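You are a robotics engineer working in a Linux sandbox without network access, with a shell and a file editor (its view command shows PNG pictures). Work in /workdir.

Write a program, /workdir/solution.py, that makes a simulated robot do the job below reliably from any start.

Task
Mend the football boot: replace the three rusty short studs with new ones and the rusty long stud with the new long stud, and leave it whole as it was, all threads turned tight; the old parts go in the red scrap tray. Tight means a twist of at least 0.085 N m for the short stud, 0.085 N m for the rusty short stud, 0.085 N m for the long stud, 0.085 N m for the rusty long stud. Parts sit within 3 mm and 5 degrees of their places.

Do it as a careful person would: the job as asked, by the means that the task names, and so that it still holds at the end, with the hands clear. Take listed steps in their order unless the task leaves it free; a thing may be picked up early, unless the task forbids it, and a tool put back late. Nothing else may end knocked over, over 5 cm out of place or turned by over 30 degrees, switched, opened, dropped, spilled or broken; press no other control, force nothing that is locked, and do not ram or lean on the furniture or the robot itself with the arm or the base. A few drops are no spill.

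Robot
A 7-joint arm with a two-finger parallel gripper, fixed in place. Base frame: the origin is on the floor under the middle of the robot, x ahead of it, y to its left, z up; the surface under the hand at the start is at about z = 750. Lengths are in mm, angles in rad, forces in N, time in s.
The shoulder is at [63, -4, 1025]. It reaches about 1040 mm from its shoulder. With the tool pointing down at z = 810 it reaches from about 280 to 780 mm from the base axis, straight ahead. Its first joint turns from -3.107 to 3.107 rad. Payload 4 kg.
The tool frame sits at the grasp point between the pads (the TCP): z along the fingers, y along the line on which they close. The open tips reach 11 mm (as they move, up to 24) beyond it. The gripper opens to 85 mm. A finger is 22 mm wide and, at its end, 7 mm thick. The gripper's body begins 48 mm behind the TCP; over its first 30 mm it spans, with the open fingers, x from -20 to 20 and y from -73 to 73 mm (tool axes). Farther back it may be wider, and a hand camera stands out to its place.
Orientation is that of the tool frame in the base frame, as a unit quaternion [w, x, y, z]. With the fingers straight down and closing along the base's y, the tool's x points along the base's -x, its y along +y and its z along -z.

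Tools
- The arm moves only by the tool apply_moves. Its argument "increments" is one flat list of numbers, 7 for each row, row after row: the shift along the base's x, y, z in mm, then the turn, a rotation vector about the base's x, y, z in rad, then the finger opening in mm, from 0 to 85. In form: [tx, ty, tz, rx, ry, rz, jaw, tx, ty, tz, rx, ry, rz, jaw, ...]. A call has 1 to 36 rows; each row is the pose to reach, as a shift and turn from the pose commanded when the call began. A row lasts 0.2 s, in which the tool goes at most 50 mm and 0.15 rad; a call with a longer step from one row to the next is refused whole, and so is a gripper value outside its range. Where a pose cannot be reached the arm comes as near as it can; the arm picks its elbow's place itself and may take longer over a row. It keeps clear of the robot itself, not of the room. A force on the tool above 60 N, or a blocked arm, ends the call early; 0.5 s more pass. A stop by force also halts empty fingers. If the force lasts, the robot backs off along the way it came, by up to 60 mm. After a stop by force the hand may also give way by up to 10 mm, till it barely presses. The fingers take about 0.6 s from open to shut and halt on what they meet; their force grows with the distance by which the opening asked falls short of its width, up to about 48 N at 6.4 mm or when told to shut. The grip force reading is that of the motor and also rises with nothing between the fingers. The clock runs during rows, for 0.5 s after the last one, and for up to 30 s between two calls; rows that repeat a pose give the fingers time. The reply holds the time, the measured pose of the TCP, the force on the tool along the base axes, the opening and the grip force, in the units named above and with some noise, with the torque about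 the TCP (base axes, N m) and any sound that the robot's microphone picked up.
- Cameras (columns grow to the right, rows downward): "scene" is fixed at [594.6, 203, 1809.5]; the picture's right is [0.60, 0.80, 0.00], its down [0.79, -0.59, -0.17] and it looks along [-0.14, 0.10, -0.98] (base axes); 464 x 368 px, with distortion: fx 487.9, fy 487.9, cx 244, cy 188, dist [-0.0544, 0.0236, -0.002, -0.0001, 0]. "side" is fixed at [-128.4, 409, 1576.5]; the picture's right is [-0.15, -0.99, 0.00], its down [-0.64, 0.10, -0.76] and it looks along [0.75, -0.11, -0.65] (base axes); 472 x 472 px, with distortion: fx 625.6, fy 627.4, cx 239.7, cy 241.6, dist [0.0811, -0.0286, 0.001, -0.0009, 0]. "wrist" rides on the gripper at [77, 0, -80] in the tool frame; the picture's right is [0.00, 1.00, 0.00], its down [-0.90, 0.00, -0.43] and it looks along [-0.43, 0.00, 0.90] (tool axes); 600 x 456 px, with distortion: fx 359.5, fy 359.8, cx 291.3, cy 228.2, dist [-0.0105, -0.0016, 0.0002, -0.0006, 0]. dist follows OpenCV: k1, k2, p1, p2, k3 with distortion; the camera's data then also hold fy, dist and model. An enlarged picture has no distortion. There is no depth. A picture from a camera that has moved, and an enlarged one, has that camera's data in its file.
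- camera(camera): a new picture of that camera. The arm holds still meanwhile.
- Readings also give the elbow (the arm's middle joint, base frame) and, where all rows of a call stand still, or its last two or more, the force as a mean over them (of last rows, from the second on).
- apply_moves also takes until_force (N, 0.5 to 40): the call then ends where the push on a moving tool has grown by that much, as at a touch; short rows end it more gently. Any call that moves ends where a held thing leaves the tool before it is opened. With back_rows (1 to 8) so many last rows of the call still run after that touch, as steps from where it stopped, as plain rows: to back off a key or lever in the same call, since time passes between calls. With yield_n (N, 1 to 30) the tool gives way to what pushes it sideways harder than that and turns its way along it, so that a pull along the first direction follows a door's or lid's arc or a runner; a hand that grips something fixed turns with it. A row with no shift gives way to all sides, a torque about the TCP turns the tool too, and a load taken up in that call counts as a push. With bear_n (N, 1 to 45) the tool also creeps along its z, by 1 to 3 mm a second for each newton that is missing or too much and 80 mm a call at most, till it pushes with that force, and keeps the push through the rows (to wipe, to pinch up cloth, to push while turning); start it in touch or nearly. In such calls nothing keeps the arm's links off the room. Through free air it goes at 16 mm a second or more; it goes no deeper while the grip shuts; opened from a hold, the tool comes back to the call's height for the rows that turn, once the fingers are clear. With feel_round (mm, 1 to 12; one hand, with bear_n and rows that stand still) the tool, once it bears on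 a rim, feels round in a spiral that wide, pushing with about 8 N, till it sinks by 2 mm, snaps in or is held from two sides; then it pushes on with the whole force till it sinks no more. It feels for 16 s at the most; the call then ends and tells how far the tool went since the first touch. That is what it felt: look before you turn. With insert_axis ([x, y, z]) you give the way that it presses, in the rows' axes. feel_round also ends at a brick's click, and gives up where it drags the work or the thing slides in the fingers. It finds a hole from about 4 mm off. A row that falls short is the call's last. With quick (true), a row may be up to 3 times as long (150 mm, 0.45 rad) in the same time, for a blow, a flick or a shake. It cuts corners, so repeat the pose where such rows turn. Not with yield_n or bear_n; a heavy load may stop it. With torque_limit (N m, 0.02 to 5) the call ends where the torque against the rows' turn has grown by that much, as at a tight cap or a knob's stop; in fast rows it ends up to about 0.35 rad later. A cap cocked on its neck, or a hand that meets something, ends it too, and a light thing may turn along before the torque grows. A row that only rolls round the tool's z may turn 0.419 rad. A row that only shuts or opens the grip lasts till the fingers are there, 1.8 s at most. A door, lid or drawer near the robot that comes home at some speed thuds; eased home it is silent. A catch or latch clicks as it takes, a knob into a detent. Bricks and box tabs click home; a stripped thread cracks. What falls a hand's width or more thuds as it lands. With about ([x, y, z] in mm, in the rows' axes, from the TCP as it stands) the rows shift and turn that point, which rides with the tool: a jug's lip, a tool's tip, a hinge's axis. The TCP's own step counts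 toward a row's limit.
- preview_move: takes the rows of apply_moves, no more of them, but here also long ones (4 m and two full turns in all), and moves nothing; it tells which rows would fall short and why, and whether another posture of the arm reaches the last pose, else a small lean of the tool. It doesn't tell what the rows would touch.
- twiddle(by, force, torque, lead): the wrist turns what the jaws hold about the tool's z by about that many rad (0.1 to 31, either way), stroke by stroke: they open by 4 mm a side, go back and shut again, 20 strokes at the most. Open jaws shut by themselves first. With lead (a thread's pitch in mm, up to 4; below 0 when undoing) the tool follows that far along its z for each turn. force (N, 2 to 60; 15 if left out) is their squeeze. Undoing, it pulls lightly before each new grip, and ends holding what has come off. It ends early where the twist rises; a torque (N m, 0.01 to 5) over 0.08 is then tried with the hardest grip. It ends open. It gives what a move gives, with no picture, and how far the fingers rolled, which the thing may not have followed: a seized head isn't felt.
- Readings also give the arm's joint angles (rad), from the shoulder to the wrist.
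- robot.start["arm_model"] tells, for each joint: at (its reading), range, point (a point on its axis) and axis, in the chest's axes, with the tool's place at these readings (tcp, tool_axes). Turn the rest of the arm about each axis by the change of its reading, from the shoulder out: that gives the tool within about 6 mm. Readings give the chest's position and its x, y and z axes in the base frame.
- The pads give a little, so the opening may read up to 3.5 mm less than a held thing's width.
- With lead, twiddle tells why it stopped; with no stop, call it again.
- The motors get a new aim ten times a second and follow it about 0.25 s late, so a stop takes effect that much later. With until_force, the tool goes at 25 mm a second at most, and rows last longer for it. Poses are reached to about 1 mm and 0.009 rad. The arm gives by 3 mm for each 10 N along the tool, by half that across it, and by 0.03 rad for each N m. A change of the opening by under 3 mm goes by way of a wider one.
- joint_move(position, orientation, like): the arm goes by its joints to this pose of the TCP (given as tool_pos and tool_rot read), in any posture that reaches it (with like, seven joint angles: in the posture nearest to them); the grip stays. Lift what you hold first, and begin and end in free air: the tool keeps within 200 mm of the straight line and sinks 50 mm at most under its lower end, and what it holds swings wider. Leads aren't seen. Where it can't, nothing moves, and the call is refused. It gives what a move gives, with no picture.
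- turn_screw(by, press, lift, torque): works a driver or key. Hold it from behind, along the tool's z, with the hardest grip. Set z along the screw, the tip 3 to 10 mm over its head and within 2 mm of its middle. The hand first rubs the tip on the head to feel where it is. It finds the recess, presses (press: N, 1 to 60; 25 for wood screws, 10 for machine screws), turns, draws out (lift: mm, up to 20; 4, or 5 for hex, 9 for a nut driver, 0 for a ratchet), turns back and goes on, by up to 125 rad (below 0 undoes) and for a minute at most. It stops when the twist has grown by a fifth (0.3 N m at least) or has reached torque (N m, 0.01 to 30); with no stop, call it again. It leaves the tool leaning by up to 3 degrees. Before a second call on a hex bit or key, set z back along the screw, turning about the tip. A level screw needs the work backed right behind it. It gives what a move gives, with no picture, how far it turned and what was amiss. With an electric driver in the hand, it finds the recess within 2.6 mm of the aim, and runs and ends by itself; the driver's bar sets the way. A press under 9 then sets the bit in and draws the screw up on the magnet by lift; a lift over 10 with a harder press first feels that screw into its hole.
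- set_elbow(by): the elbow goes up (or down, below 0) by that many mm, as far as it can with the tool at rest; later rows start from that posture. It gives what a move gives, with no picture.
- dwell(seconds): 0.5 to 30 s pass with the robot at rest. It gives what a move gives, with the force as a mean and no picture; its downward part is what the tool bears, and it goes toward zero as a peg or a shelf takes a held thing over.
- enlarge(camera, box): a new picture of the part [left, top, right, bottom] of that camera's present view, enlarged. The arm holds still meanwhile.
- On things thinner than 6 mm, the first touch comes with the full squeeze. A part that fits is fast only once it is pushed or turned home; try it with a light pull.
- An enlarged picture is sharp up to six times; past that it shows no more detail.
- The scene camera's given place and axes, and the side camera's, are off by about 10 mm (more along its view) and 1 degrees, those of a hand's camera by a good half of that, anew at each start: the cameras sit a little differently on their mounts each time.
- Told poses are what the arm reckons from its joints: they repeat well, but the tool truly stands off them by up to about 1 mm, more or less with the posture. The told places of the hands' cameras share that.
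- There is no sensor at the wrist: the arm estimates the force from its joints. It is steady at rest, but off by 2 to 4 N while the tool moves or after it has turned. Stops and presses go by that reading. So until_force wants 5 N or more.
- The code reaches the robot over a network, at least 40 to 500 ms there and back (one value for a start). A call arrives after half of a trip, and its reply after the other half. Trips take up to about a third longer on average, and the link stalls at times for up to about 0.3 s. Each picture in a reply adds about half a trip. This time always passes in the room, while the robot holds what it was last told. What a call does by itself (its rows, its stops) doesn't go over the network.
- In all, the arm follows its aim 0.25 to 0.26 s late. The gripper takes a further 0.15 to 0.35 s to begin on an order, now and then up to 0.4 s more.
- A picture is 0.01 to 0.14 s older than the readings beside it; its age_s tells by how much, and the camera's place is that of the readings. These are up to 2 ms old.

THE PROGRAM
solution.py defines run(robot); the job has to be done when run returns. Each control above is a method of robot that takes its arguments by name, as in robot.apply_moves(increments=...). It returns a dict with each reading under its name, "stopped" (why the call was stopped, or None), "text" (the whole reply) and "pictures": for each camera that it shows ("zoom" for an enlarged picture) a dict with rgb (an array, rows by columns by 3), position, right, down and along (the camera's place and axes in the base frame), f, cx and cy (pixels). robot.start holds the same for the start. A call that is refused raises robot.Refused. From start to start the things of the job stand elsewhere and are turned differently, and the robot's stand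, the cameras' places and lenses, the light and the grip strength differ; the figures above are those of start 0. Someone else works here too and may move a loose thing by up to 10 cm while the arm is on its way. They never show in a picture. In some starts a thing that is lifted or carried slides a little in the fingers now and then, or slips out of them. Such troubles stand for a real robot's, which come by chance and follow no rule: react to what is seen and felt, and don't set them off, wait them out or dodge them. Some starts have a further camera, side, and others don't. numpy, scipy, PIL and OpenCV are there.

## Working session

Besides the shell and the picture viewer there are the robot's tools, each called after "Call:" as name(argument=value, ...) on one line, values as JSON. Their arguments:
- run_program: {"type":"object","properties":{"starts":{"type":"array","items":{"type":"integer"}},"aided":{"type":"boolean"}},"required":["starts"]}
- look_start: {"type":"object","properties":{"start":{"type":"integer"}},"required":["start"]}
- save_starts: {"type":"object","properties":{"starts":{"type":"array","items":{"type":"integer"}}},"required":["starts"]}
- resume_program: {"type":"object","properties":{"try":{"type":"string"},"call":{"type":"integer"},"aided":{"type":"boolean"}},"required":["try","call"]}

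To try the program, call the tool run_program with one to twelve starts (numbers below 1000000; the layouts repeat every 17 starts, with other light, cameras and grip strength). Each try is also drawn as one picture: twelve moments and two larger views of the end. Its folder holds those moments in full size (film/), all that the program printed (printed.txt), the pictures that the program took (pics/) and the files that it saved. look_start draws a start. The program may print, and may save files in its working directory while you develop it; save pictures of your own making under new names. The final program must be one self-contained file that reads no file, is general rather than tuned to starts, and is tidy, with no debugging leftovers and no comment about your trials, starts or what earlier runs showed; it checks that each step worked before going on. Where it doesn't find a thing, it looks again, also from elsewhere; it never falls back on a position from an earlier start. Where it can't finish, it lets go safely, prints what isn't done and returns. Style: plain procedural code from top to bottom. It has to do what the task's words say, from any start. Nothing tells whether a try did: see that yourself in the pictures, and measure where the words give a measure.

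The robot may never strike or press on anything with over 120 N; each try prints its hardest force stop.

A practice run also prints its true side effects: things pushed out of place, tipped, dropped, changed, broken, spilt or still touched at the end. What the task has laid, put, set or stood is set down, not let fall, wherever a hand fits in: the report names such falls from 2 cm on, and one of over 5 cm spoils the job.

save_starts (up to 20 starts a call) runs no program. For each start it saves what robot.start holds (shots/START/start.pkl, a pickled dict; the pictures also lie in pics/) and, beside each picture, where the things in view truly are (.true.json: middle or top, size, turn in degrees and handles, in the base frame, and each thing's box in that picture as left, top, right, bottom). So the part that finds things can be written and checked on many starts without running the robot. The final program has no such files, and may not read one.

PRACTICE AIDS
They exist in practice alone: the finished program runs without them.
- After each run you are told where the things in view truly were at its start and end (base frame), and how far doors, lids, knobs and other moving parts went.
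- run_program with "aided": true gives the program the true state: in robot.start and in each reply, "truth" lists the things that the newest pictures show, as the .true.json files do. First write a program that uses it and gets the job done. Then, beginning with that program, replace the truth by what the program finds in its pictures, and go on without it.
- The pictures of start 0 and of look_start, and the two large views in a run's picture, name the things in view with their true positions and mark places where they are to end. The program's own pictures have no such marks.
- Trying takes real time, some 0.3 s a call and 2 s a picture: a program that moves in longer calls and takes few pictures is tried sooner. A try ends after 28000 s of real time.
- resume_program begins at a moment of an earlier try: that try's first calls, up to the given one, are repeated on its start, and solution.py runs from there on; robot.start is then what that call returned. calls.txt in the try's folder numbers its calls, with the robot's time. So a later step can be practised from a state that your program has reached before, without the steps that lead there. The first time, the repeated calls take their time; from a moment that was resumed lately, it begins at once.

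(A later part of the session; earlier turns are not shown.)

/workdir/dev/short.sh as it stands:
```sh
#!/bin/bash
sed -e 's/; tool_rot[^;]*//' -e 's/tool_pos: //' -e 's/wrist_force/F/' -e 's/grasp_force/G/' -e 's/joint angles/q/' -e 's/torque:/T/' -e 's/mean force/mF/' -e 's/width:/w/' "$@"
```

```bash
cd /workdir; for s in 2 57 59 61 64 66; do echo == $s; grep ">> \(close\|plan\|TROUBLE\|touch\|hold\)" runs/023_start$s/log.txt | sed 's/far \[[^]]*\]//; s/cpu.*//; s/TRUTH short stud//; s/^ *>> //' | cut -c1-135 | grep -v "^hold" | tail -9; done
```

```text
== 2
plan [514.69, 155.56, 783.54] roll -116.1 pitch 20.0  gap 11.86 
close009 moved [-0.57, 0.65, 0.0] score 0.51 width 16.0  err [0.6, -1.2, 0.0] yaw 112.0(59) tilt 1(0)
plan [457.41, 222.78, 781.52] roll 0.0 pitch 19.98  gap 12.0 
touch short 1.48
plan [548.22, 232.0, 794.95] roll -25.7 pitch 50.0  gap 12.0 
close015 moved [-0.48, 0.56, 0.0] score 0.62 width 16.0  err [0.1, 0.5, 0.0] yaw -91.0(60) tilt 1(0)
plan [449.35, 224.55, 781.11] roll -30.7 pitch 49.9  gap 12.0 
TROUBLE ("the arm stopped on its way: stopped in row 2: the force on the tool changed by as much as was asked; the commanded pose now l
== 57
plan [523.63, -206.09, 780.95] roll -51.1 pitch 50.0  gap 12.0 
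close011 moved [0.63, 0.15, 0.0] score 0.64 width 16.4  err [0.2, 0.1, 0.0] yaw -108.0(39) tilt 2(0)
plan [425.86, -319.31, 780.91] roll -30.67 pitch 50.09  gap 12.0 
touch short -0.11
plan [600.71, 62.83, 797.48] roll -12.51 pitch 30.0  gap 12.0 
close017 moved [0.49, 0.08, 0.0] score 0.59 width 16.0  err [-0.4, 0.4, 0.0] yaw -96.0(55) tilt 0(0)
plan [425.19, -326.32, 783.51] roll 0.0 pitch 30.04  gap 12.0 
TROUBLE ("the arm stopped on its way: stopped in row 2: the force on the tool changed by as much as was asked; the commanded pose now l
== 59
plan [476.45, -211.4, 782.79] roll -128.7 pitch -10.0  gap 12.0 
TROUBLE ('the stud is no longer there',)
close009 moved [9.12, -4.27, 0.0] score 0.08 width 27.6 
== 61
touch short -1.21
plan [585.6, 71.3, 792.55] roll -29.15 pitch 60.0  gap 9.83 
close021 moved [-0.1, 1.25, 0.0] score 0.76 width 16.3  err [-0.5, -0.2, 0.0] yaw -112.0(57) tilt 2(0)
plan [480.96, -10.3, 778.11] roll -61.63 pitch 60.13  gap 12.0 
touch short -0.21
plan [630.12, 103.15, 795.25] roll 46.64 pitch 0.0  gap 0.69 
close025 moved [0.0, -0.19, 0.0] score 0.72 width 16.1 TRUTH long stud err [0.1, -0.0, -0.5] yaw -93.0(57) tilt 0(0)
plan [487.84, -302.57, 781.21] roll 0.0 pitch -0.3  gap 12.0 
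TROUBLE ("the arm stopped on its way: stopped in row 2: the force on the tool changed by as much as was asked; the commanded pose now l
== 64
plan [504.02, -295.7, 781.25] roll -45.82 pitch 0.0  gap 12.0 
close009 moved [3.4, 1.08, 0.0] score 0.62 width 16.0  err [1.4, 1.4, 0.0] yaw -50.0(41) tilt 1(0)
TROUBLE ('the fingers do not hold the stud',)
== 66
plan [443.0, -26.68, 782.27] roll -43.04 pitch 6.0  gap 12.0 
close009 moved [1.43, 0.54, 0.0] score 0.7 width 16.0  err [-0.1, -0.7, 0.0] yaw -16.0(74) tilt 2(0)
plan [489.8, -189.71, 781.51] roll 0.0 pitch 6.02  gap 12.0 
touch short -0.11
plan [558.5, 173.18, 796.6] roll -26.97 pitch 40.0  gap 11.16 
close017 moved [1.6, 1.24, 0.0] score 0.65 width 16.4  err [0.7, 0.4, 0.0] yaw -99.0(60) tilt 2(0)
plan [484.83, -187.5, 782.6] roll 0.0 pitch 40.17  gap 12.0 
TROUBLE ("the arm stopped on its way: stopped in row 2: the force on the tool changed by as much as was asked; the commanded pose now l
```

```bash
cd /workdir && for s in 59 64; do echo == $s; grep -v "enlarge\|preview" runs/023_start$s/log.txt | tail -16 | dev/short.sh | sed "s/{'increments': //; s/; T \[[^]]*\]//; s/; q: \[[^]]*\]//; s/mF: \[[^]]*\] ;//" | cut -c1-215; done
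```

```text
== 59
    >> identify id005 [606.53, -185.64, 921.77] short True 0.64 0.28 [606.98, -186.08, 913.58] tilt 0.0 TRUTH rusty short stud err [-0.0, -0.1, 0.6] yaw 0.0(30) tilt 0(0) cpu 0.67
#74 apply_moves 3, 'last': [-3.04, -47.74, -0.67, -0.01, 0.0, -0.09, 28.0]} | t: 124.5 ; [549.2, -215.1, 1009.7] ; F: [-1.3, 6.5, 5.8]  ; w 27.6 ; G: 0.0 
#76 apply_moves 6, 'last': [24.13, -57.93, 34.79, 0.49, 0.2, -0.04, 28.0]} | t: 127.5 ; [572.7, -272.7, 1045.0] ; F: [-1.5, 2.8, 5.5]  ; w 27.6 ; G: 0.0 
    >> identify id006 [600.97, -237.68, 920.83] short True 0.65 0.28 [601.06, -238.42, 914.35] tilt 0.0 TRUTH rusty short stud err [0.1, -0.4, 1.4] yaw 0.0(30) tilt 0(0) cpu 0.7
#78 apply_moves 9, 'last': [-7.85, 216.81, 7.01, -0.29, 0.23, 0.43, 28.0]} | t: 131.8 ; [565.0, -55.4, 1051.4] ; F: [-1.2, 4.7, 6.0]  ; w 27.6 ; G: 0.1 
#80 apply_moves 6, 'last': [-65.25, 6.72, -40.67, -0.06, -0.53, -0.0, 28.0]} | t: 134.7 ; [500.1, -49.4, 1011.1] ; F: [-1.5, 5.8, 6.5]  ; w 27.6 ; G: 0.0 
    >> identify id007 [556.43, -54.96, 923.28] long True 0.6 0.27 [556.56, -56.35, 913.74] tilt 0.0 TRUTH rusty long stud err [-0.4, -0.3, 0.2] yaw 0.0(30) tilt 0(0) cpu 0.58
#82 apply_moves 6, 'last': [-42.83, -76.68, 3.32, -0.25, 0.08, -0.32, 28.0]} | t: 138.3 ; [457.3, -126.3, 1015.1] ; F: [-1.6, 5.7, 5.4]  ; w 27.6 ; G: 0.1 
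#84 apply_moves 6, 'last': [-58.0, -115.76, -0.68, 0.46, -0.23, -0.06, 28.0]} | t: 141.2 ; [399.6, -241.9, 1013.5] ; F: [-0.2, 4.9, 5.8]  ; w 27.6 ; G: 0.1 
    >> identify id008 [479.27, -209.56, 765.86] short False 0.6 -0.01 [479.3, -210.11, 756.0] tilt 0.0 TRUTH short stud err [-0.7, -0.1, 0.0] yaw -65.0(84) tilt 0(0) cpu 0.64
    >> plan [476.45, -211.4, 782.79] roll -128.7 pitch -10.0 far [419.27, -182.38, 976.0] gap 12.0 cpu 0.61
#87 apply_moves 20, 'last': [19.67, 59.52, -37.5, 0.49, 0.3, -2.13, 28.0]} | t: 149.0 ; [419.4, -181.9, 976.5] ; F: [-1.4, 0.2, 1.2]  ; w 27.6 ; G: 0.1 
#88 apply_moves 7, 'until_force': 15, 'last': [49.69, -25.77, -160.11, 0.0, 0.0, 0.0, 28.0]} | t: 157.1 ; [469.0, -208.0, 816.1] ; F: [-0.1, -1.7, 2.0]  ; w 27.6 ; G: 0.1 
    >> TROUBLE ('the stud is no longer there',)
    >> close009 moved [9.12, -4.27, 0.0] score 0.08 width 27.6 
#90 apply_moves 8, 'last': [-49.73, 25.62, 159.9, -0.0, 0.0, -0.0, 28.0]} | t: 160.5 ; [418.4, -182.5, 976.2] ; F: [0.2, -1.0, 0.9]  ; w 27.6 ; G: 0.2 
== 64
#80 apply_moves 6, 'last': [-36.16, 48.96, -33.07, -0.43, -0.3, 0.04, 28.0]} | t: 128.9 ; [550.9, -93.0, 1013.2] ; F: [2.6, 3.4, 6.1]  ; w 27.7 ; G: 0.0 
    >> identify id007 [607.07, -103.88, 927.14] long True 0.52 0.27 [607.54, -106.95, 917.26] tilt 0.0 TRUTH rusty long stud err [0.5, -1.0, 3.8] yaw 0.0(31) tilt 0(0) cpu 3.53
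#82 apply_moves 8, 'last': [-89.4, -170.88, -0.47, 0.0, -0.0, -0.39, 28.0]} | t: 135.2 ; [461.0, -264.3, 1012.9] ; F: [3.5, 4.4, 7.2]  ; w 27.7 ; G: 0.0 
#84 apply_moves 6, 'last': [-79.82, -121.99, 14.33, 0.44, -0.27, -0.06, 28.0]} | t: 137.5 ; [381.6, -386.2, 1027.2] ; F: [3.5, 4.6, 6.4]  ; w 27.7 ; G: 0.2 
    >> identify id008 [509.16, -295.21, 766.69] short False 0.48 -0.01 [504.02, -295.7, 756.0] tilt 0.0 TRUTH short stud err [-2.0, 0.3, 0.0] yaw -50.0(41) tilt 0(0) cpu 3.1
    >> plan [504.02, -295.7, 781.25] roll -45.82 pitch 0.0 far [449.62, -259.47, 978.0] gap 12.0 cpu 0.31
#87 apply_moves 11, 'last': [68.02, 126.73, -49.2, -0.11, 0.55, -0.67, 28.0]} | t: 144.6 ; [450.3, -259.2, 977.7] ; F: [2.3, 3.1, 5.4]  ; w 27.7 ; G: 0.0 
#88 apply_moves 7, 'until_force': 15, 'last': [46.85, -31.92, -162.85, 0.0, -0.0, -0.0, 28.0]} | t: 152.4 ; [496.8, -291.3, 814.6] ; F: [0.7, 0.0, 0.6]  ; w 27.7 ; G: 0.1 
#90 apply_moves 2, 'until_force': 15, 'last': [10.62, -3.32, -23.35, -0.0, -0.0, 0.0, 28.0]} | t: 154.8 ; [507.5, -294.6, 791.2] ; F: [-1.7, 1.3, -0.6]  ; w 27.7 ; G: 0.1 
#91 apply_moves 2, 'until_force': 15, 'last': [-0.08, -0.02, -9.95, -0.0, -0.0, 0.0, 28.0]} | t: 156.2 ; [506.9, -294.5, 781.1] ; F: [-0.1, 1.9, -0.5]  ; w 27.7 ; G: 0.0 
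#92 apply_moves 2, 'until_force': 15, 'last': [0.52, -0.12, 0.15, -0.0, -0.0, -0.0, 28.0]} | t: 157.4 ; [507.1, -294.7, 781.4] ; F: [0.0, -0.2, -0.3]  ; w 27.7 ; G: 0.0 
#93 apply_moves 1, 'last': [0.0, 0.0, 0.0, 0.0, 0.0, 0.0, 0.0]} | t: 158.9 ; [508.0, -295.2, 781.5] ; F: [1.6, -1.0, -0.7] ; mF: [1.03, -0.9, -0.5]  ; w 16.0 ; G: 58.0 
    >> close009 moved [3.4, 1.08, 0.0] score 0.62 width 16.0 TRUTH short stud err [1.4, 1.4, 0.0] yaw -50.0(41) tilt 1(0)
#94 apply_moves 10, 'last': [-57.48, 35.23, 196.6, -0.0, -0.0, 0.0, 0.0]} | t: 161.3 ; [468.3, -271.2, 923.1] ; F: [0.0, -2.2, 2.6]  ; w 0.0 ; G: 46.2  ; stopped in row 9: the held thing left the tool; the commanded
    >> TROUBLE ('the fingers do not hold the stud',)
#95 apply_moves 2, 'last': [0.0, 0.0, 0.0, 0.0, 0.0, 0.0, 0.0]} | t: 162.5 ; [467.4, -270.7, 918.6] ; F: [-0.2, -1.3, 0.7] ; mF: [-0.08, -1.31, 0.52]  ; w 0.0 ; G: 46.9 
```

```bash
cd /workdir && ls src && wc -l src/*.py && grep -n "def set_aside" -A60 src/*.py | head -120
```

```text
a_head.py
b_edges.py
c_stud.py
d_move.py
e_scene.py
f_clear.py
g_look.py
h_hand.py
i_job.py
z_run.py
  116 src/a_head.py
  148 src/b_edges.py
   34 src/c_stud.py
  122 src/d_move.py
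  112 src/e_scene.py
  144 src/f_clear.py
  129 src/g_look.py
  177 src/h_hand.py
  213 src/i_job.py
   16 src/z_run.py
 1211 total
src/h_hand.py:159:def set_aside(job):
src/h_hand.py-160-    """Put the held stud on the bare bench: standing if the hand can, or else lying, and if possible so that
src/h_hand.py-161-    it can be taken by a grip that stands it up."""
src/h_hand.py-162-    stud, points, options = job.held, obstacles(job.cloud), []
src/h_hand.py-163-    upright, tilt = upright_pitch(stud), RESTING_TILTS[stud.kind][1] * DEG
src/h_hand.py-164-    pitch = upright if can_stand(stud) else min(wrap(upright + np.array([tilt, -tilt])), key=abs)
src/h_hand.py-165-    for place in carry(job.boot, [(x, y, -STAND) for x in (-170, -130, -90) for y in range(-200, 201, 40)]):
src/h_hand.py-166-        if apart(points[:, :2], place[:2]).min() < 45:
src/h_hand.py-167-            continue
src/h_hand.py-168-        for roll in np.arange(-150, 151, 30) * DEG:
src/h_hand.py-169-            tool, anyhow = (resting(stud, place, pitched(azimuth(place) + roll, angle)) for angle in (pitch, 0))
src/h_hand.py-170-            laid = tool @ stud.hold
src/h_hand.py-171-            regrip = tool if can_stand(stud) else grip(laid, bearing(-laid[:3, 2]), 63 * DEG, depth=2)
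src/h_hand.py-172-            descent = way(regrip, shifted(regrip, 210 * UP)) + [regrip]
src/h_hand.py-173-            blocked = not all(map(in_reach, descent)) or clearance(points, descent) < 6
src/h_hand.py-174-            options += [(20 * blocked + abs(roll) / 2 + abs(roll_of(regrip)), [tool]), (40 + abs(roll), [anyhow])]
src/h_hand.py-175-    touch_down(job, bring(job, points, options)[0])
src/h_hand.py-176-    job.spots = [SimpleNamespace(place=carry(job.aim @ stud.hold, 7 * UP), stud=None)] + job.spots
src/h_hand.py-177-    let_go(job)
```

```bash
cd /workdir && cat src/a_head.py src/d_move.py src/f_clear.py
```

```text
"""Replace the rusty studs of a football boot with new ones. Lengths in mm, angles in rad."""
from itertools import product
from types import SimpleNamespace

import cv2
import numpy as np
from scipy.spatial import cKDTree
from scipy.spatial.transform import Rotation

DEG = np.pi / 180
UP = np.array([0.0, 0.0, 1.0])
TABLE, TRAY_FLOOR, TRAY_RIM, RACK, STAND = 750.0, 754.0, 778.0, 770.0, 155.0
SHOULDER, UPPER_ARM, FOREARM, TOOL_LENGTH = np.array([60.0, 0.0, 1025.0]), 420.8, 314.3, 309.5

# A stud's frame lies in the underside of its hexagon, with z toward the tip and y across the flats.
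FLAT, HEX, SHANK, SHANK_RADIUS, TIP_RADIUS, PITCH = 8.05, 8.0, 6.0, 2.5, 5.3, 0.8
CONE_BASE, TIP_DROP, HEX_LOW = 7.65, 1.1, 0.4
LENGTH = {"short": 16.0, "long": 23.0}
RESTING_TILTS = {"short": (0, 90, 112, 49, 180), "long": (0, 101, 180)}
THREAD = 4.8
TWIST = 0.22
PATIENCE = 1500.0

# The hand, in the tool frame.
LENS = np.array([77.0, 0.0, -80.0])
GIVEN_MOUNT = np.array([[0, -0.9025, -0.4307, 77], [1, 0, 0, 0], [0, -0.4307, 0.9025, -80], [0, 0, 0, 1]])
BORDER = 300
SURVEY = 420.0
OPEN, ROOM = 28, 12.0
# The opened hand as rounded prisms: middle x, half x, half y, rounding, middle z, half z, margin.
HAND = np.array([(0, 11, 21.5, 0, 6, 18.5, 1), (0, 11, 28, 0, 0, 12, 2), (0, 14, 42, 0, -18.5, 6.5, 4),
                 (0, 14, 53, 0, -32.5, 7.5, 4), (0, 14, 60, 0, -47.5, 7.5, 4), (0, 14, 67, 0, -67.5, 12.5, 4),
                 (0, 20, 29, 0, -38, 22, 4), (0, 20, 45, 0, -81.5, 21.5, 4), (0, 0, 0, 38, -122, 19, 4),
                 (0, 0, 0, 46, -250, 110, 4), (83, 18, 13, 0, -104.5, 17.5, 4), (54, 16, 6, 0, -120, 12, 4),
                 (57, 22, 47, 0, -158, 17, 4), (-42.5, 11.5, 18, 0, -103.5, 20.5, 4)])
PAD_HALF, PAD_LONG, PAD_THICK, PAD_SKIN, PAD_CORNER, PAD_GAP = 11.0, 37.3, 6.6, 1.55, 4.85, 0.15


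# ---------------------------------------------------------------- geometry

def spin(vector):
    return Rotation.from_rotvec(vector).as_matrix()


def frame(place=(0, 0, 0), turn=np.eye(3)):
    pose = np.eye(4)
    pose[:3, :3], pose[:3, 3] = turn, place
    return pose


def carry(pose, points):
    return np.asarray(points, float) @ pose[:3, :3].T + pose[:3, 3]


def wrap(angle):
    return (angle + np.pi) % (2 * np.pi) - np.pi


def bearing(vector):
    return np.arctan2(vector[1], vector[0])


def azimuth(point):
    return bearing(point - SHOULDER)


def apart(a, b):
    return np.linalg.norm(a - b, axis=-1)


def unit(vectors):
    return vectors / (np.linalg.norm(vectors, axis=-1, keepdims=True) + 1e-12)


def fingertip(opening):
    """How far the fingertips reach beyond the TCP."""
    return np.sqrt(57.5 ** 2 - (opening / 2 - 5.7) ** 2) - 33.0


def swing_between(a, b):
    """The least rotation, as a vector, that takes one unit vector to another."""
    axis = np.cross(a, b)
    return unit(axis) * np.arctan2(np.linalg.norm(axis), a @ b)


def tilt_of(pose):
    return np.arccos(np.clip(pose[2, 2], -1, 1))


def hand_turn(heading, lean=(0, 0, 0)):
    """The tool pointing down with its camera toward heading, then leaned by a rotation vector."""
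    return spin(lean) @ spin(heading * UP) @ np.diag([1.0, -1, -1])


def pitched(heading, pitch):
    """The tool leaned in the plane of its camera; a pitch above zero raises the camera."""
    return hand_turn(heading, level(heading - 90 * DEG) * pitch)


def heading_and_lean(pose):
    lean = swing_between(-UP, pose[:3, 2])
    return bearing(spin(-lean) @ pose[:3, 0]), lean


def shifted(pose, shift):
    return frame(shift) @ pose


def turned(pose, pivot, angle):
    """The pose turned about the upright through a pivot."""
    return frame(pivot, spin(angle * UP)) @ shifted(pose, -pivot)


def level(angle):
    return np.array([np.cos(angle), np.sin(angle), 0.0])


# ---------------------------------------------------------------- moving the arm

class Trouble(Exception):
    """A step did not work."""


def measured(reply):
    return frame(reply["tool_pos"], Rotation.from_quat(np.roll(reply["tool_rot"], -1)).as_matrix())


def take_reply(job, reply):
    job.reply, job.aim = reply, measured(reply)
    return reply


def way(start, end, bulge=np.zeros(3), roll=0.0):
    """Poses from start to end, along a line or a bow, turning so that the last joint, at about roll to begin with,
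    stays in its range."""
    (h0, lean0), (h1, lean1) = heading_and_lean(start), heading_and_lean(end)
    a, b = start[:3, 3], end[:3, 3]
    swing = wrap(h1 - h0)
    if abs(swing) > 0.3:
        swing = wrap(h1 - azimuth(b)) - roll - wrap(h0 - azimuth(a) - roll) + wrap(azimuth(b) - azimuth(a))
    length, angle = apart(a, b) + 4 * np.linalg.norm(bulge), abs(swing) + apart(lean0, lean1)
    count = int(max(length / 30, angle / 0.13)) + 1
    return [frame(a + t * (b - a) + 4 * t * (1 - t) * bulge, hand_turn(h0 + t * swing, lean0 + t * (lean1 - lean0)))
            for t in np.arange(1, count + 1) / count]


def increments(start, poses, jaw):
    return [float(value) for pose in poses for value in (
        *(pose[:3, 3] - start[:3, 3]), *Rotation.from_matrix(pose[:3, :3] @ start[:3, :3].T).as_rotvec(), jaw)]


def follow(job, poses, **options):
    """Run through the poses. Returns why the arm stopped early, or None. A held stud is felt all along."""
    for first in range(0, len(poses), 20):
        part = poses[first:first + 20]
        reply = job.robot.apply_moves(increments=increments(job.aim, part, job.jaw), **options)
        job.reply, job.aim = reply, measured(reply) if reply["stopped"] else part[-1]
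        if job.held and not 13 < reply["width"] < 20.5:
            job.held = None
            raise Trouble("the fingers do not hold the stud")
        if reply["stopped"]:
            return reply["stopped"]


def set_jaw(job, opening):
    job.jaw = opening
    follow(job, [job.aim])


def way_to(job, target, bulge=np.zeros(3)):
    return way(job.aim, target, bulge, job.reply["joint angles"][6])


def go(job, target, bulge=np.zeros(3), exact=False, **options):
    """A move through free air; an exact one is corrected by the measured pose."""
    for _ in range(3 if exact else 1):
        stopped = follow(job, way_to(job, target, bulge) + [target], **options)
        job.aim = measured(job.reply)
        miss = apart(job.aim[:3, 3], target[:3, 3])
        if stopped or miss > 10:
            raise Trouble("the arm stopped on its way: %s" % stopped)
        if miss < 0.4:
            return


def straighten(job, pose):
    """Go to a pose in free air by the joints, with the elbow straight up."""
    toward = azimuth(pose[:3, 3])
    like = [toward, 0.4, 0, 1.4, 0, 1.3, wrap(heading_and_lean(pose)[0] - toward)]
    turn = np.roll(Rotation.from_matrix(pose[:3, :3]).as_quat(), 1)
    for _ in range(3):
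        try:
            return take_reply(job, job.robot.joint_move(position=pose[:3, 3].tolist(), orientation=turn.tolist(),
                                                        like=[float(angle) for angle in like]))
        except job.robot.Refused:
            continue
    raise Trouble("the arm finds no way to its working posture")


def as_shot(picture):
    axes = Rotation.from_matrix(np.array([picture["right"], picture["down"], picture["along"]]).T).as_matrix()
    return {"rgb": np.asarray(picture["rgb"], np.uint8), "pose": frame(picture["position"], axes),
            "f": picture["f"], "centre": np.array([picture["cx"], picture["cy"]])}


def photo(job, point=None, span=0.0):
    """An undistorted picture from the hand camera: its whole view, or span mm around a point."""
    lens = job.lens
    size = np.array(lens["rgb"].shape[1::-1], float)
    box, corner = size, np.zeros(2)
    if point is not None:
        view = dict(lens, pose=measured(job.reply) @ job.mount)
        wide = span * lens["f"] / np.linalg.norm(point - view["pose"][:3, 3])
        box = size * np.clip(wide / size[0], 1 / 6, 1)
        corner = np.clip(project(view, point) - box / 2, 0, size - box)
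    reply = job.robot.enlarge(camera="wrist", box=[int(v) for v in (*corner, *(corner + box))])
    shot = as_shot(reply["pictures"]["zoom"])
    shot["tool"] = shot["pose"] @ np.linalg.inv(GIVEN_MOUNT)
    shot["pose"] = shot["tool"] @ job.mount
    return shot


def calibrate(job):
    """Find how the hand camera really sits, from its view of the finger pads."""
    shots = []
    for opening in (58, 38, 18):
        set_jaw(job, opening)
        take_reply(job, job.robot.dwell(seconds=0.5))
        shot = photo(job, carry(job.aim, [0, 0, 2]), opening + 55)
        shots.append(dict(shot, pose=GIVEN_MOUNT, opening=job.reply["width"]))
    tries = [slide(shots[1:], pad_outline, frame(LENS + (x, y, z)), 6, blur=4.0)[0]
             for x in range(-30, 31, 10) for y in range(-20, 21, 10) for z in range(-32, 33, 4)]
    _, guess = max(tries, key=lambda found: found[0])
    pose, score = snap(shots, pad_outline, guess, np.diag([8, 8, 8, 0.012, 0.012, 0.012]), (16, 12, 8, 8, 5, 3, 2, 2))
    if score > 0.6:
        job.mount = frame(LENS) @ np.linalg.inv(pose) @ GIVEN_MOUNT
    return score > 0.6



# ---------------------------------------------------------------- keeping clear

def thinned(points):
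    """One point for each 6 mm cube that holds any."""
    cells = (points // 6).astype(np.int64) @ [2 ** 40, 2 ** 20, 1]
    _, group, counts = np.unique(cells, return_inverse=True, return_counts=True)
    return np.stack([np.bincount(group, column) / counts for column in points.T], 1)


def obstacles(cloud, floor=TABLE + 8):
    """The points seen and the hidden space under them. A fourth column gives the leeway that grows with the depth."""
    solid = np.concatenate([np.c_[cloud - depth * UP, np.full(len(cloud), 0.15 * depth)] for depth in range(0, 81, 8)])
    solid = solid[solid[:, 2] > floor]
    return solid[np.unique((solid[:, :3] // 4).astype(np.int64) @ [2 ** 40, 2 ** 20, 1], return_index=True)[1]]


def without(cloud, place):
    return cloud[apart(cloud, place) > 20]


def clearance(points, poses, enough=0.0):
    """The least gap, up to ROOM, that the hand keeps from the obstacles and the table at these poses.
    It stops at a gap that is not enough."""
    middle_x, half_x, half_y, rounding, middle_z, half_z, margin = HAND.T
    least = ROOM
    for pose in poses:
        local = (points[:, :3] - pose[:3, 3]) @ pose[:3, :3]
        close = (abs(local[:, 0] - 25) < 100) & (abs(local[:, 1]) < 90) & (local[:, 2] < 45)
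        x, y, z = local[close].T[..., None]
        x, y, z = abs(x - middle_x) - half_x, abs(y) - half_y, abs(z - middle_z) - half_z
        beside = np.hypot(np.maximum(x, 0), np.maximum(y, 0)) + np.minimum(np.maximum(x, y), 0) - rounding
        gaps = np.where(z > 0, np.hypot(np.maximum(beside, 0), z), beside) - margin + points[close, 3:]
        rise = pose[2]
        lowest = (rise[3] + rise[0] * middle_x + rise[2] * middle_z - abs(rise[:3]) @ [half_x, half_y, half_z]
                  - rounding * np.hypot(*rise[:2]))
        least = min(least, gaps.min(initial=ROOM), (lowest - margin - TABLE)[2:].min())
        if least <= enough:
            break
    return least


def roll_of(pose):
    """About how far the last joint is from the middle of its range."""
    return wrap(heading_and_lean(pose)[0] - azimuth(pose[:3, 3]))


def arm_shape(pose):
    """With the elbow up: the wrist's distance from the shoulder, and the directions of the upper arm and forearm."""
    wrist = carry(pose, [0, 0, -TOOL_LENGTH]) - SHOULDER
    span = np.linalg.norm(wrist)
    rise = np.arccos(np.clip((span ** 2 + UPPER_ARM ** 2 - FOREARM ** 2) / (2 * span * UPPER_ARM), -1, 1))
    upper = spin(level(bearing(wrist) - 90 * DEG) * rise) @ unit(wrist)
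    return span, upper, unit(wrist - UPPER_ARM * upper)


def in_reach(pose):
    """Whether the arm, with its elbow up, reaches a pose within the ranges of its elbow and wrist."""
    span, _, forearm = arm_shape(pose)
    return 255 < span < 730 and abs(roll_of(pose)) < 168 * DEG and forearm @ pose[:3, 2] > np.cos(2.0)


def awkward(pose):
    """Whether the upper arm leans back or the wrist is straight; there the elbow tends to swing round."""
    _, upper, forearm = arm_shape(pose)
    return upper @ level(azimuth(pose[:3, 3])) < 0.15 or forearm @ pose[:3, 2] > np.cos(0.25)


def mind_elbow(job):
    """If the elbow has swung round or the wrist has flipped, bring them back, high over the bench."""
    if abs(job.reply["joint angles"][2]) > 1.4 or abs(job.reply["joint angles"][4]) > 2.0:
        toward = azimuth(job.aim[:3, 3])
        high = frame(SHOULDER + 460 * level(toward) + 70 * UP, hand_turn(toward))
        follow(job, way_to(job, high))
        straighten(job, high)


def travel(job, target):
    """Go to a pose over the things on the bench, on the flattest bow that is clear."""
    mind_elbow(job)
    points = obstacles(job.cloud)
    inward = UP - level(azimuth((job.aim[:3, 3] + target[:3, 3]) / 2))
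    bows = []
    for bulge in (0 * UP, 30 * UP, 35 * inward, 70 * UP, 80 * inward, 130 * UP):
        poses = way_to(job, target, bulge)[:-1]
        gap = clearance(points, [shifted(pose, drop * UP) for pose in poses for drop in (0, -8)])
        bows.append((gap > 0, all(map(in_reach, poses)), gap, bulge))
        if bows[-1][:3] == (True, True, ROOM):
            break
    clear, _, _, bulge = max(bows, key=lambda bow: bow[:3])
    if not clear:
        raise Trouble("there is no clear way")
    go(job, target, bulge)


def route(job, pose, slant, inward):
    """The poses on the way down to a pose: at travelling height, near it, just over it and there.
    The way is upright, or slants toward the tool's own axis or toward the robot."""
    over = shifted(pose, 10 * UP)
    back = unit(UP - slant * (pose[:3, 2] + UP) - inward * level(azimuth(pose[:3, 3])))
    climb = max(25, (job.sole + 70 - over[2, 3]) / back[2])
    return [shifted(over, climb * back), shifted(over, 25 * back), over, pose]


def plan(job, points, options):
    """Choose among options, each a cost and the poses of some work, by the room that they leave. Those like
    one that has failed cost more. Returns the routes to the first and to the last pose of the best one."""
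    found, alike = [], [0.3, 0.3, 0.3, 12]
    options = [(cost + 6 * sum((abs(poses[0] - pose) < alike).all() for pose in job.failed), poses)
               for cost, poses in options]
    for cost, poses in sorted(options, key=lambda option: option[0]):
        enough = max(found[-1][0] + cost, 0) if len(found) == 8 else 0
        if enough >= ROOM:
            break
        if not all(map(in_reach, poses)) or clearance(points, poses, enough) <= enough:
            continue
        choices = []
        for slants in ((0, 0), (0, 0.35), (0.5, 0), (1, 0)):
            routes = [route(job, pose, *slants) for pose in (poses[0], poses[-1])]
            passed = poses + [pose for far, _, over, _ in routes[:len(poses)] for pose in [over] + way(over, far)]
            if all(map(in_reach, passed)):
                choices.append((clearance(points, passed, enough), routes))
        gap, routes = max(choices, key=lambda choice: choice[0], default=(0, None))
        if gap > enough:
            found = sorted(found + [(gap - cost, routes)], key=lambda choice: -choice[0])[:8]
    mind_elbow(job)
    for _, routes in found:
        poses = way_to(job, routes[0][0])[::-4][::-1] + routes[0][1:] + routes[1][::-1]
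        if "fall short" not in job.robot.preview_move(increments=increments(job.aim, poses, job.jaw))["text"]:
            job.planned = routes[0][-1]
            return routes
    raise Trouble("the hand finds no room")


def leave(job):
    """Go back up the route that the hand came down."""
    poses, job.route = [job.aim], job.route or []
    for pose in job.route[::-1]:
        if pose[2, 3] > job.aim[2, 3] + 3:
            poses += way(poses[-1], frame(pose[:3, 3], job.aim[:3, :3]))
    job.route = None
    follow(job, poses + poses[-1:])
    job.aim = measured(job.reply)
```

```bash
cd /workdir && cat src/g_look.py src/h_hand.py
```

```text
# ---------------------------------------------------------------- looking at studs and the tray

def redness(job, shot):
    return cv2.GaussianBlur(tints(shot["rgb"], job.white)[0], (0, 0), 1)


def red_map(job, shots, middle, half):
    """A 2 mm grid on the level of the tray's rim, and how many of the pictures show red at each point."""
    x, y = np.mgrid[-half:half:2, -half:half:2]
    grid = np.dstack([middle[0] + x, middle[1] + y, np.full(x.shape, TRAY_RIM)])
    return grid, np.sum([sample(redness(job, shot), project(shot, grid)) > 0.6 for shot in shots], axis=0)


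def survey(job, nearer=0.0, half_length=300.0):
    """Map the bench: its obstacles, the sole's height, the tray and the places where loose studs may be.
    A sweep nearer to the robot does not see behind the boot, so it only adds to the obstacles."""
    shots = sweep(job, nearer, half_length)
    cloud, job.white = point_cloud(shots), white_of(shots)
    x, y, _ = carry(np.linalg.inv(job.boot), cloud).T
    top = cloud[(abs(x) < 75) & (abs(y) < 170) & (cloud[:, 2] > TABLE + STAND / 2)]
    if len(top) < 200:
        raise Trouble("the boot is not where it seemed to be")
    job.sole = 2.0 * np.bincount((top[:, 2] / 2).round().astype(int)).argmax()
    job.on_sole = lumps(top, job.sole + 8, job.sole + 35)
    places = lumps(cloud[x < 80], RACK + 1, TABLE + 45)[:4] + lumps(cloud[x < 80], TABLE + 6, TABLE + 45)
    if len(job.cloud):
        fresh = cloud[cKDTree(job.cloud).query(cloud)[0] > 6]
        known = [spot.stud.place for spot in job.spots if spot.stud and apart(cloud, spot.stud.place).min() < 9]
        places = lumps(fresh, TABLE - 5, job.sole + 35)[:5] + known + places
    job.spots = []
    for place in places:
        if all(apart(place, other.place) > 15 for other in job.spots + job.sockets):
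            job.spots.append(SimpleNamespace(place=place, stud=None))
    job.cloud = thinned(np.concatenate([job.cloud, cloud]) if nearer else cloud)
    grid, votes = red_map(job, shots, job.boot[:3, 3], 500)
    votes = cv2.GaussianBlur(votes.astype(np.float32), (0, 0), 12)
    job.tray = grid.reshape(-1, 3)[votes.argmax()]


def viewpoints(job, place):
    """Poses from which the hand camera has a clear sight of a place, each with its line of sight."""
    points, heading, views = obstacles(without(job.cloud, place), place[2] + 10), azimuth(place), []
    ahead = hand_turn(heading) @ [-np.sin(13 * DEG), 0, np.cos(13 * DEG)]
    for lean, side in [(0, 0)] + [(lean, side) for lean in (15, 30) for side in (90, -90, 45, 135, -45, -135, 0, 180)]:
        sight = spin(level(heading + side * DEG) * lean * DEG) @ -UP
        turn = spin(swing_between(ahead, sight)) @ hand_turn(heading)
        pose = frame(place + sight * (job.sole + 200 - place[2]) / sight[2] - turn @ LENS, turn)
        if in_reach(pose) and clearance(points, [pose]) == ROOM:
            hiding = np.count_nonzero(np.linalg.norm(np.cross(points[:, :3] - place, sight), axis=1) < 13)
            views.append((min(hiding, 20) * 3 + lean / 4 + 20 * awkward(pose), pose, sight))
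    if len(views) < 2:
        raise Trouble("the camera cannot get a view")
    return sorted(views, key=lambda view: view[0])


def identify(job, shots, place):
    """The stud that the pictures show near a place, standing or lying; or None."""
    best = SimpleNamespace(score=0.0, weight=-np.inf)
    for tilt, kind in sorted((tilt, kind) for kind in LENGTH for tilt in RESTING_TILTS[kind]):
        if tilt > 0 and best.score > 0.58:
            break
        outline, guesses = stud_outline(kind), []
        for yaw in range(0, 360, 10) if tilt % 180 else range(0, 60, 6):
            turn = Rotation.from_euler("ZYZ", [yaw, tilt, 30], degrees=True).as_matrix()
            guesses += slide(shots, outline, frame(place - 7 * turn[:, 2], turn), 17, 10.5)
        for _ in range(4):
            _, guess = max(guesses, key=lambda guess: guess[0])
            guesses = [other for other in guesses if apart(other[1][:3, 3], guess[:3, 3]) > 2.5]
            pose, score = snap(shots, outline, guess, np.diag([3, 3, 3, 0, 0, 0.15])[[0, 1, 2, 5]])
            weight = (score - 0.3) * sum(len(outline(shot, pose)[0]) for shot in shots)
            if weight > best.weight:
                best = SimpleNamespace(score=score, weight=weight, pose=pose, kind=kind)
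    if best.score < 0.35:
        return None
    best.certainty, standing = 1.0, tilt_of(best.pose) < 10 * DEG
    if standing:
        poses, scores = zip(*(snap([shot], stud_outline(best.kind), best.pose, 2 * np.eye(6)[:2], (14, 8, 5, 3, 2))
                              for shot in shots))
        short, long = (np.mean([tip_found(*fit, kind) for fit in zip(shots, poses)]) for kind in ("short", "long"))
        best.kind, best.certainty = "short" if short > long else "long", abs(short - long)
        best.score = max(best.score, np.mean(scores) - 0.05)
    if best.score < 0.45:
        return None
    body = carry(best.pose, np.mgrid[-3:4, -3:4, 4:13].reshape(1, 3, -1).transpose(0, 2, 1))
    best.redness = np.mean([np.median(sample(redness(job, shot), project(shot, body))) for shot in shots])
    best.rusty = best.redness > 0.2
    for seat in (TABLE + SHANK, RACK):
        if standing and abs(best.pose[2, 3] - seat) < 6:
            best.pose[2, 3] = seat
    best.place = carry(best.pose, 7 * UP)
    beside = best.place + np.array([ends[0] for ends in ring(15, -8)])[None]
    best.in_tray = np.mean([sample(redness(job, shot), project(shot, beside)) > 0.6 for shot in shots]) > 0.5
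    return best


def look(job, place):
    """Look at a place from two sides, and from two others if in doubt. Returns the stud that is there, or None."""
    costs, poses, sights = map(np.array, zip(*viewpoints(job, place)))
    studs = []
    for _ in range(2):
        pairs = costs + costs[:, None] + abs(np.arccos(np.clip(sights @ sights.T, -1, 1)) / DEG - 30)
        np.fill_diagonal(pairs, np.inf)
        pair, shots = list(np.unravel_index(pairs.argmin(), pairs.shape)), []
        for pose in sorted(poses[pair], key=lambda pose: apart(pose[:3, 3], job.aim[:3, 3])):
            travel(job, pose)
            shots.append(photo(job, place, 85))
        studs.append(identify(job, shots, place))
        if studs[-1] and studs[-1].certainty > 0.1:
            break
        costs[pair] += 40
    return max(filter(None, studs), key=lambda stud: stud.certainty, default=None)


def loose_studs(job):
    """The spots that hold a loose stud, one after another: first those already mapped, then after mapping anew."""
    for count, area in ((6, None), (12, (0, 300)), (24, (110, 420))):
        if area:
            survey(job, *area)
        for spot in sorted(job.spots[:count], key=lambda spot: spot.place @ job.boot[:3, 0]):
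            spot.stud = spot.stud or look(job, spot.place)
            if spot.stud is None or any(apart(spot.stud.place, socket.place) < 10 for socket in job.sockets):
                job.spots = [other for other in job.spots if other is not spot]
            elif not area and apart(spot.stud.place, spot.place) > 10:
                break
            else:
                yield spot
    raise Trouble("the stud that is wanted is nowhere in sight")


# ---------------------------------------------------------------- holding studs

def hexagon_height(tilt):
    """How high the middle of a stud's hexagon is over the lowest part of that hexagon."""
    return FLAT * np.sin(tilt) + HEX / 2 * abs(np.cos(tilt))


def grip(pose, heading, pitch, gap=0.8, depth=None):
    """The tool's pose with the pads on a stud's hexagon and their lower corner gap mm over that hexagon's lowest part.
    With depth, the pads end that far past the hexagon's middle."""
    turn, side, high = pitched(heading, pitch), 1 if pitch >= 0 else -1, hexagon_height(tilt_of(pose)) - gap
    beyond = -PAD_HALF * np.cos(2 * pitch) * abs(np.cos(2 * pitch))
    if depth:
        beyond = (depth - high * np.cos(pitch)) / np.sin(pitch)
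    corner = carry(pose, HEX / 2 * UP) - high * UP + side * beyond * level(heading)
    return frame(corner - turn @ [-side * PAD_HALF, 0, fingertip(16)], turn)


def grips(pose, to_stand):
    """The grips on a loose stud, each with its cost. If it is to be stood up, those that allow it come first.
    A grip askew on a standing stud comes with a second pose, to which the hand can turn to square it up."""
    tilt, shankward = tilt_of(pose) / DEG, bearing(-pose[:3, 2])
    if 10 < tilt < 170:
        options = [(15 + abs(pitch) / 4, [grip(pose, shankward + flip, pitch * DEG)])
                   for flip in (0, np.pi) for pitch in range(-40, 61, 10)]
        options += [((tilt - pitch) / 10, [grip(pose, shankward, pitch * DEG, depth=2)])
                    for pitch in range(63, 40, -4) if to_stand and tilt - pitch < 40]
    else:
        best, options = 60 if to_stand and tilt > 170 else 0, []
        for twist, pitch in product(range(0, 360, 6), (-20, -10, 0, 6, 12, 20, 30, 40, 50, 60, 66)):
            skew, tool = (twist + 30) % 60 - 30, grip(pose, bearing(pose[:3, 0]) + twist * DEG, pitch * DEG)
            stroke = [turned(tool, pose[:3, 3], np.sign(skew) * 6 * DEG)] if skew else []
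            options.append((abs(pitch - best) / 12 + abs(skew) / 8, [tool] + stroke))
    return [(cost + abs(roll_of(poses[0])), poses) for cost, poses in options]


def around(job, stud):
    """The obstacles that matter to a hand on this stud."""
    return obstacles(without(job.cloud, stud.place), carry(stud.pose, HEX / 2 * UP)[2] + 3)


def square_up(job, stroke):
    """Turn the gripped stud where it stands, by one small stroke after another, till its flats lie on the pads."""
    stud, start = job.held, job.aim
    for _ in range(7):
        if job.reply["width"] < 16.7:
            return
        follow(job, [start @ stroke] * 2)
        job.held = None
        set_jaw(job, OPEN)
        follow(job, [start] * 2)
        job.held = stud
        set_jaw(job, 0)


def take_hold(job, stud, options):
    """Come down on a stud by the best of the grips, aim anew from close by, and shut the fingers."""
    (far, near, over, there), out = plan(job, around(job, stud), options)
    travel(job, far)
    job.route = [far, near, over]
    go(job, near, until_force=15)
    shots, outline = [photo(job, stud.place, 60)], stud_outline(stud.kind)
    _, guess = slide(shots, outline, stud.pose, 9)[0]
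    pose, score = snap(shots, outline, guess, np.diag([3, 3, 0, 0, 0, 0.1])[[0, 1, 5]])
    if score < 0.35:
        raise Trouble("the stud is no longer there")
    fix = pose @ np.linalg.inv(stud.pose)
    job.route[2] = fix @ over
    go(job, fix @ over, exact=True, until_force=15)
    go(job, fix @ there, exact=True, until_force=15)
    hold = np.linalg.inv(job.aim) @ pose
    hold[1, 3] = 0
    stud.pose, stud.hold, stud.tries, job.held = pose, hold, 0, stud
    set_jaw(job, 0)
    if not np.allclose(there, out[-1]):
        square_up(job, np.linalg.inv(there) @ out[-1])
    if job.reply["width"] < 17:
        stud.hold = hold @ frame(turn=spin(UP * wrap(6 * (bearing(hold[1, :2]) - 90 * DEG)) / 6))


def let_go(job):
    job.held = None
    set_jaw(job, OPEN)
    leave(job)


def see_hold(job):
    """Look how the stud sits between the fingers."""
    stud = job.held
    shot = photo(job, carry(job.aim @ stud.hold, 7 * UP), 50)
    shot["pose"], outline, fits = job.mount, stud_outline(stud.kind), []
    for pitch in np.arange(-30, 31, 10) * DEG:
        guess = frame(carry(stud.hold, HEX / 2 * UP), spin([0, pitch, 0]) @ stud.hold[:3, :3]) @ frame(-HEX / 2 * UP)
        freedom = [(1, 0, 0, 0, 0, 0), (0, 0, 1, 0, 0, 0), (0, 0, 0, *0.1 * guess[:3, 2])]
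        pose, score = snap([shot], outline, guess, freedom, (24, 16, 8, 5, 3, 2))
        fits.append((score - 0.1 * (abs(pitch) > 0.1), pose))
    score, pose = max(fits, key=lambda fit: fit[0])
    if score > 0.35 and (abs(pose - stud.hold)[:3, 2:] > [0.1, 1.5]).any():
        stud.hold = pose


def resting(stud, place, turn):
    """The tool's pose, turned so, at which the held stud touches a level surface with its hexagon over a place."""
    pose = frame(turn=turn) @ stud.hold
    rims = np.array([(-SHANK, SHANK_RADIUS), (0, FLAT), (HEX, FLAT), (LENGTH[stud.kind], TIP_RADIUS)])
    lowest = pose[2, 3] + (rims @ [np.cos(tilt_of(pose)), -np.sin(tilt_of(pose))]).min()
    return frame(place - np.r_[carry(pose, HEX / 2 * UP)[:2], lowest], turn)


def bring(job, points, options):
    """Carry the held stud to just over where the best of the options takes it.
    Returns the tool's pose at that place, and the option's way out."""
    (far, near, over, there), out = plan(job, points, options)
    target = there @ job.held.hold
    travel(job, far)
    job.route = [far, near, over]
    go(job, near, until_force=15)
    see_hold(job)
    pose = target @ np.linalg.inv(job.held.hold)
    if apart(pose[:3, :3], there[:3, :3]).max() > 12 * DEG:
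        raise Trouble("the stud has turned in the fingers")
    go(job, shifted(pose, 9 * UP), exact=True, until_force=15)
    return pose, out


def touch_down(job, pose):
    """Lower the held stud till it touches, and once more if that comes early. Returns how far short of the pose."""
    short = np.inf
    for _ in range(3):
        drops = np.arange(1.1, job.aim[2, 3] - pose[2, 3] + 12.5, 1.1)
        if not follow(job, [shifted(job.aim, -drop * UP) for drop in drops], until_force=8):
            raise Trouble("the stud touches nothing")
        last, short = short, job.aim[2, 3] - pose[2, 3]
        if short < 2.5 or short > last - 1:
            break
    return short


def pick_up(job, spot):
    """Lift the loose stud at a spot."""
    take_hold(job, spot.stud, grips(spot.stud.pose, not spot.stud.rusty))
    job.spots = [other for other in job.spots if other is not spot]
    job.cloud = without(job.cloud, spot.stud.place)
    leave(job)
    see_hold(job)


def upright_pitch(stud):
    """The tool's pitch at which the held stud stands upright."""
    return np.arctan2(stud.hold[0, 2], -stud.hold[2, 2])


def can_stand(stud):
    return -42 * DEG < upright_pitch(stud) < 70 * DEG


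def set_aside(job):
    """Put the held stud on the bare bench: standing if the hand can, or else lying, and if possible so that
    it can be taken by a grip that stands it up."""
    stud, points, options = job.held, obstacles(job.cloud), []
    upright, tilt = upright_pitch(stud), RESTING_TILTS[stud.kind][1] * DEG
    pitch = upright if can_stand(stud) else min(wrap(upright + np.array([tilt, -tilt])), key=abs)
    for place in carry(job.boot, [(x, y, -STAND) for x in (-170, -130, -90) for y in range(-200, 201, 40)]):
        if apart(points[:, :2], place[:2]).min() < 45:
            continue
        for roll in np.arange(-150, 151, 30) * DEG:
            tool, anyhow = (resting(stud, place, pitched(azimuth(place) + roll, angle)) for angle in (pitch, 0))
            laid = tool @ stud.hold
            regrip = tool if can_stand(stud) else grip(laid, bearing(-laid[:3, 2]), 63 * DEG, depth=2)
            descent = way(regrip, shifted(regrip, 210 * UP)) + [regrip]
            blocked = not all(map(in_reach, descent)) or clearance(points, descent) < 6
            options += [(20 * blocked + abs(roll) / 2 + abs(roll_of(regrip)), [tool]), (40 + abs(roll), [anyhow])]
    touch_down(job, bring(job, points, options)[0])
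    job.spots = [SimpleNamespace(place=carry(job.aim @ stud.hold, 7 * UP), stud=None)] + job.spots
    let_go(job)
```

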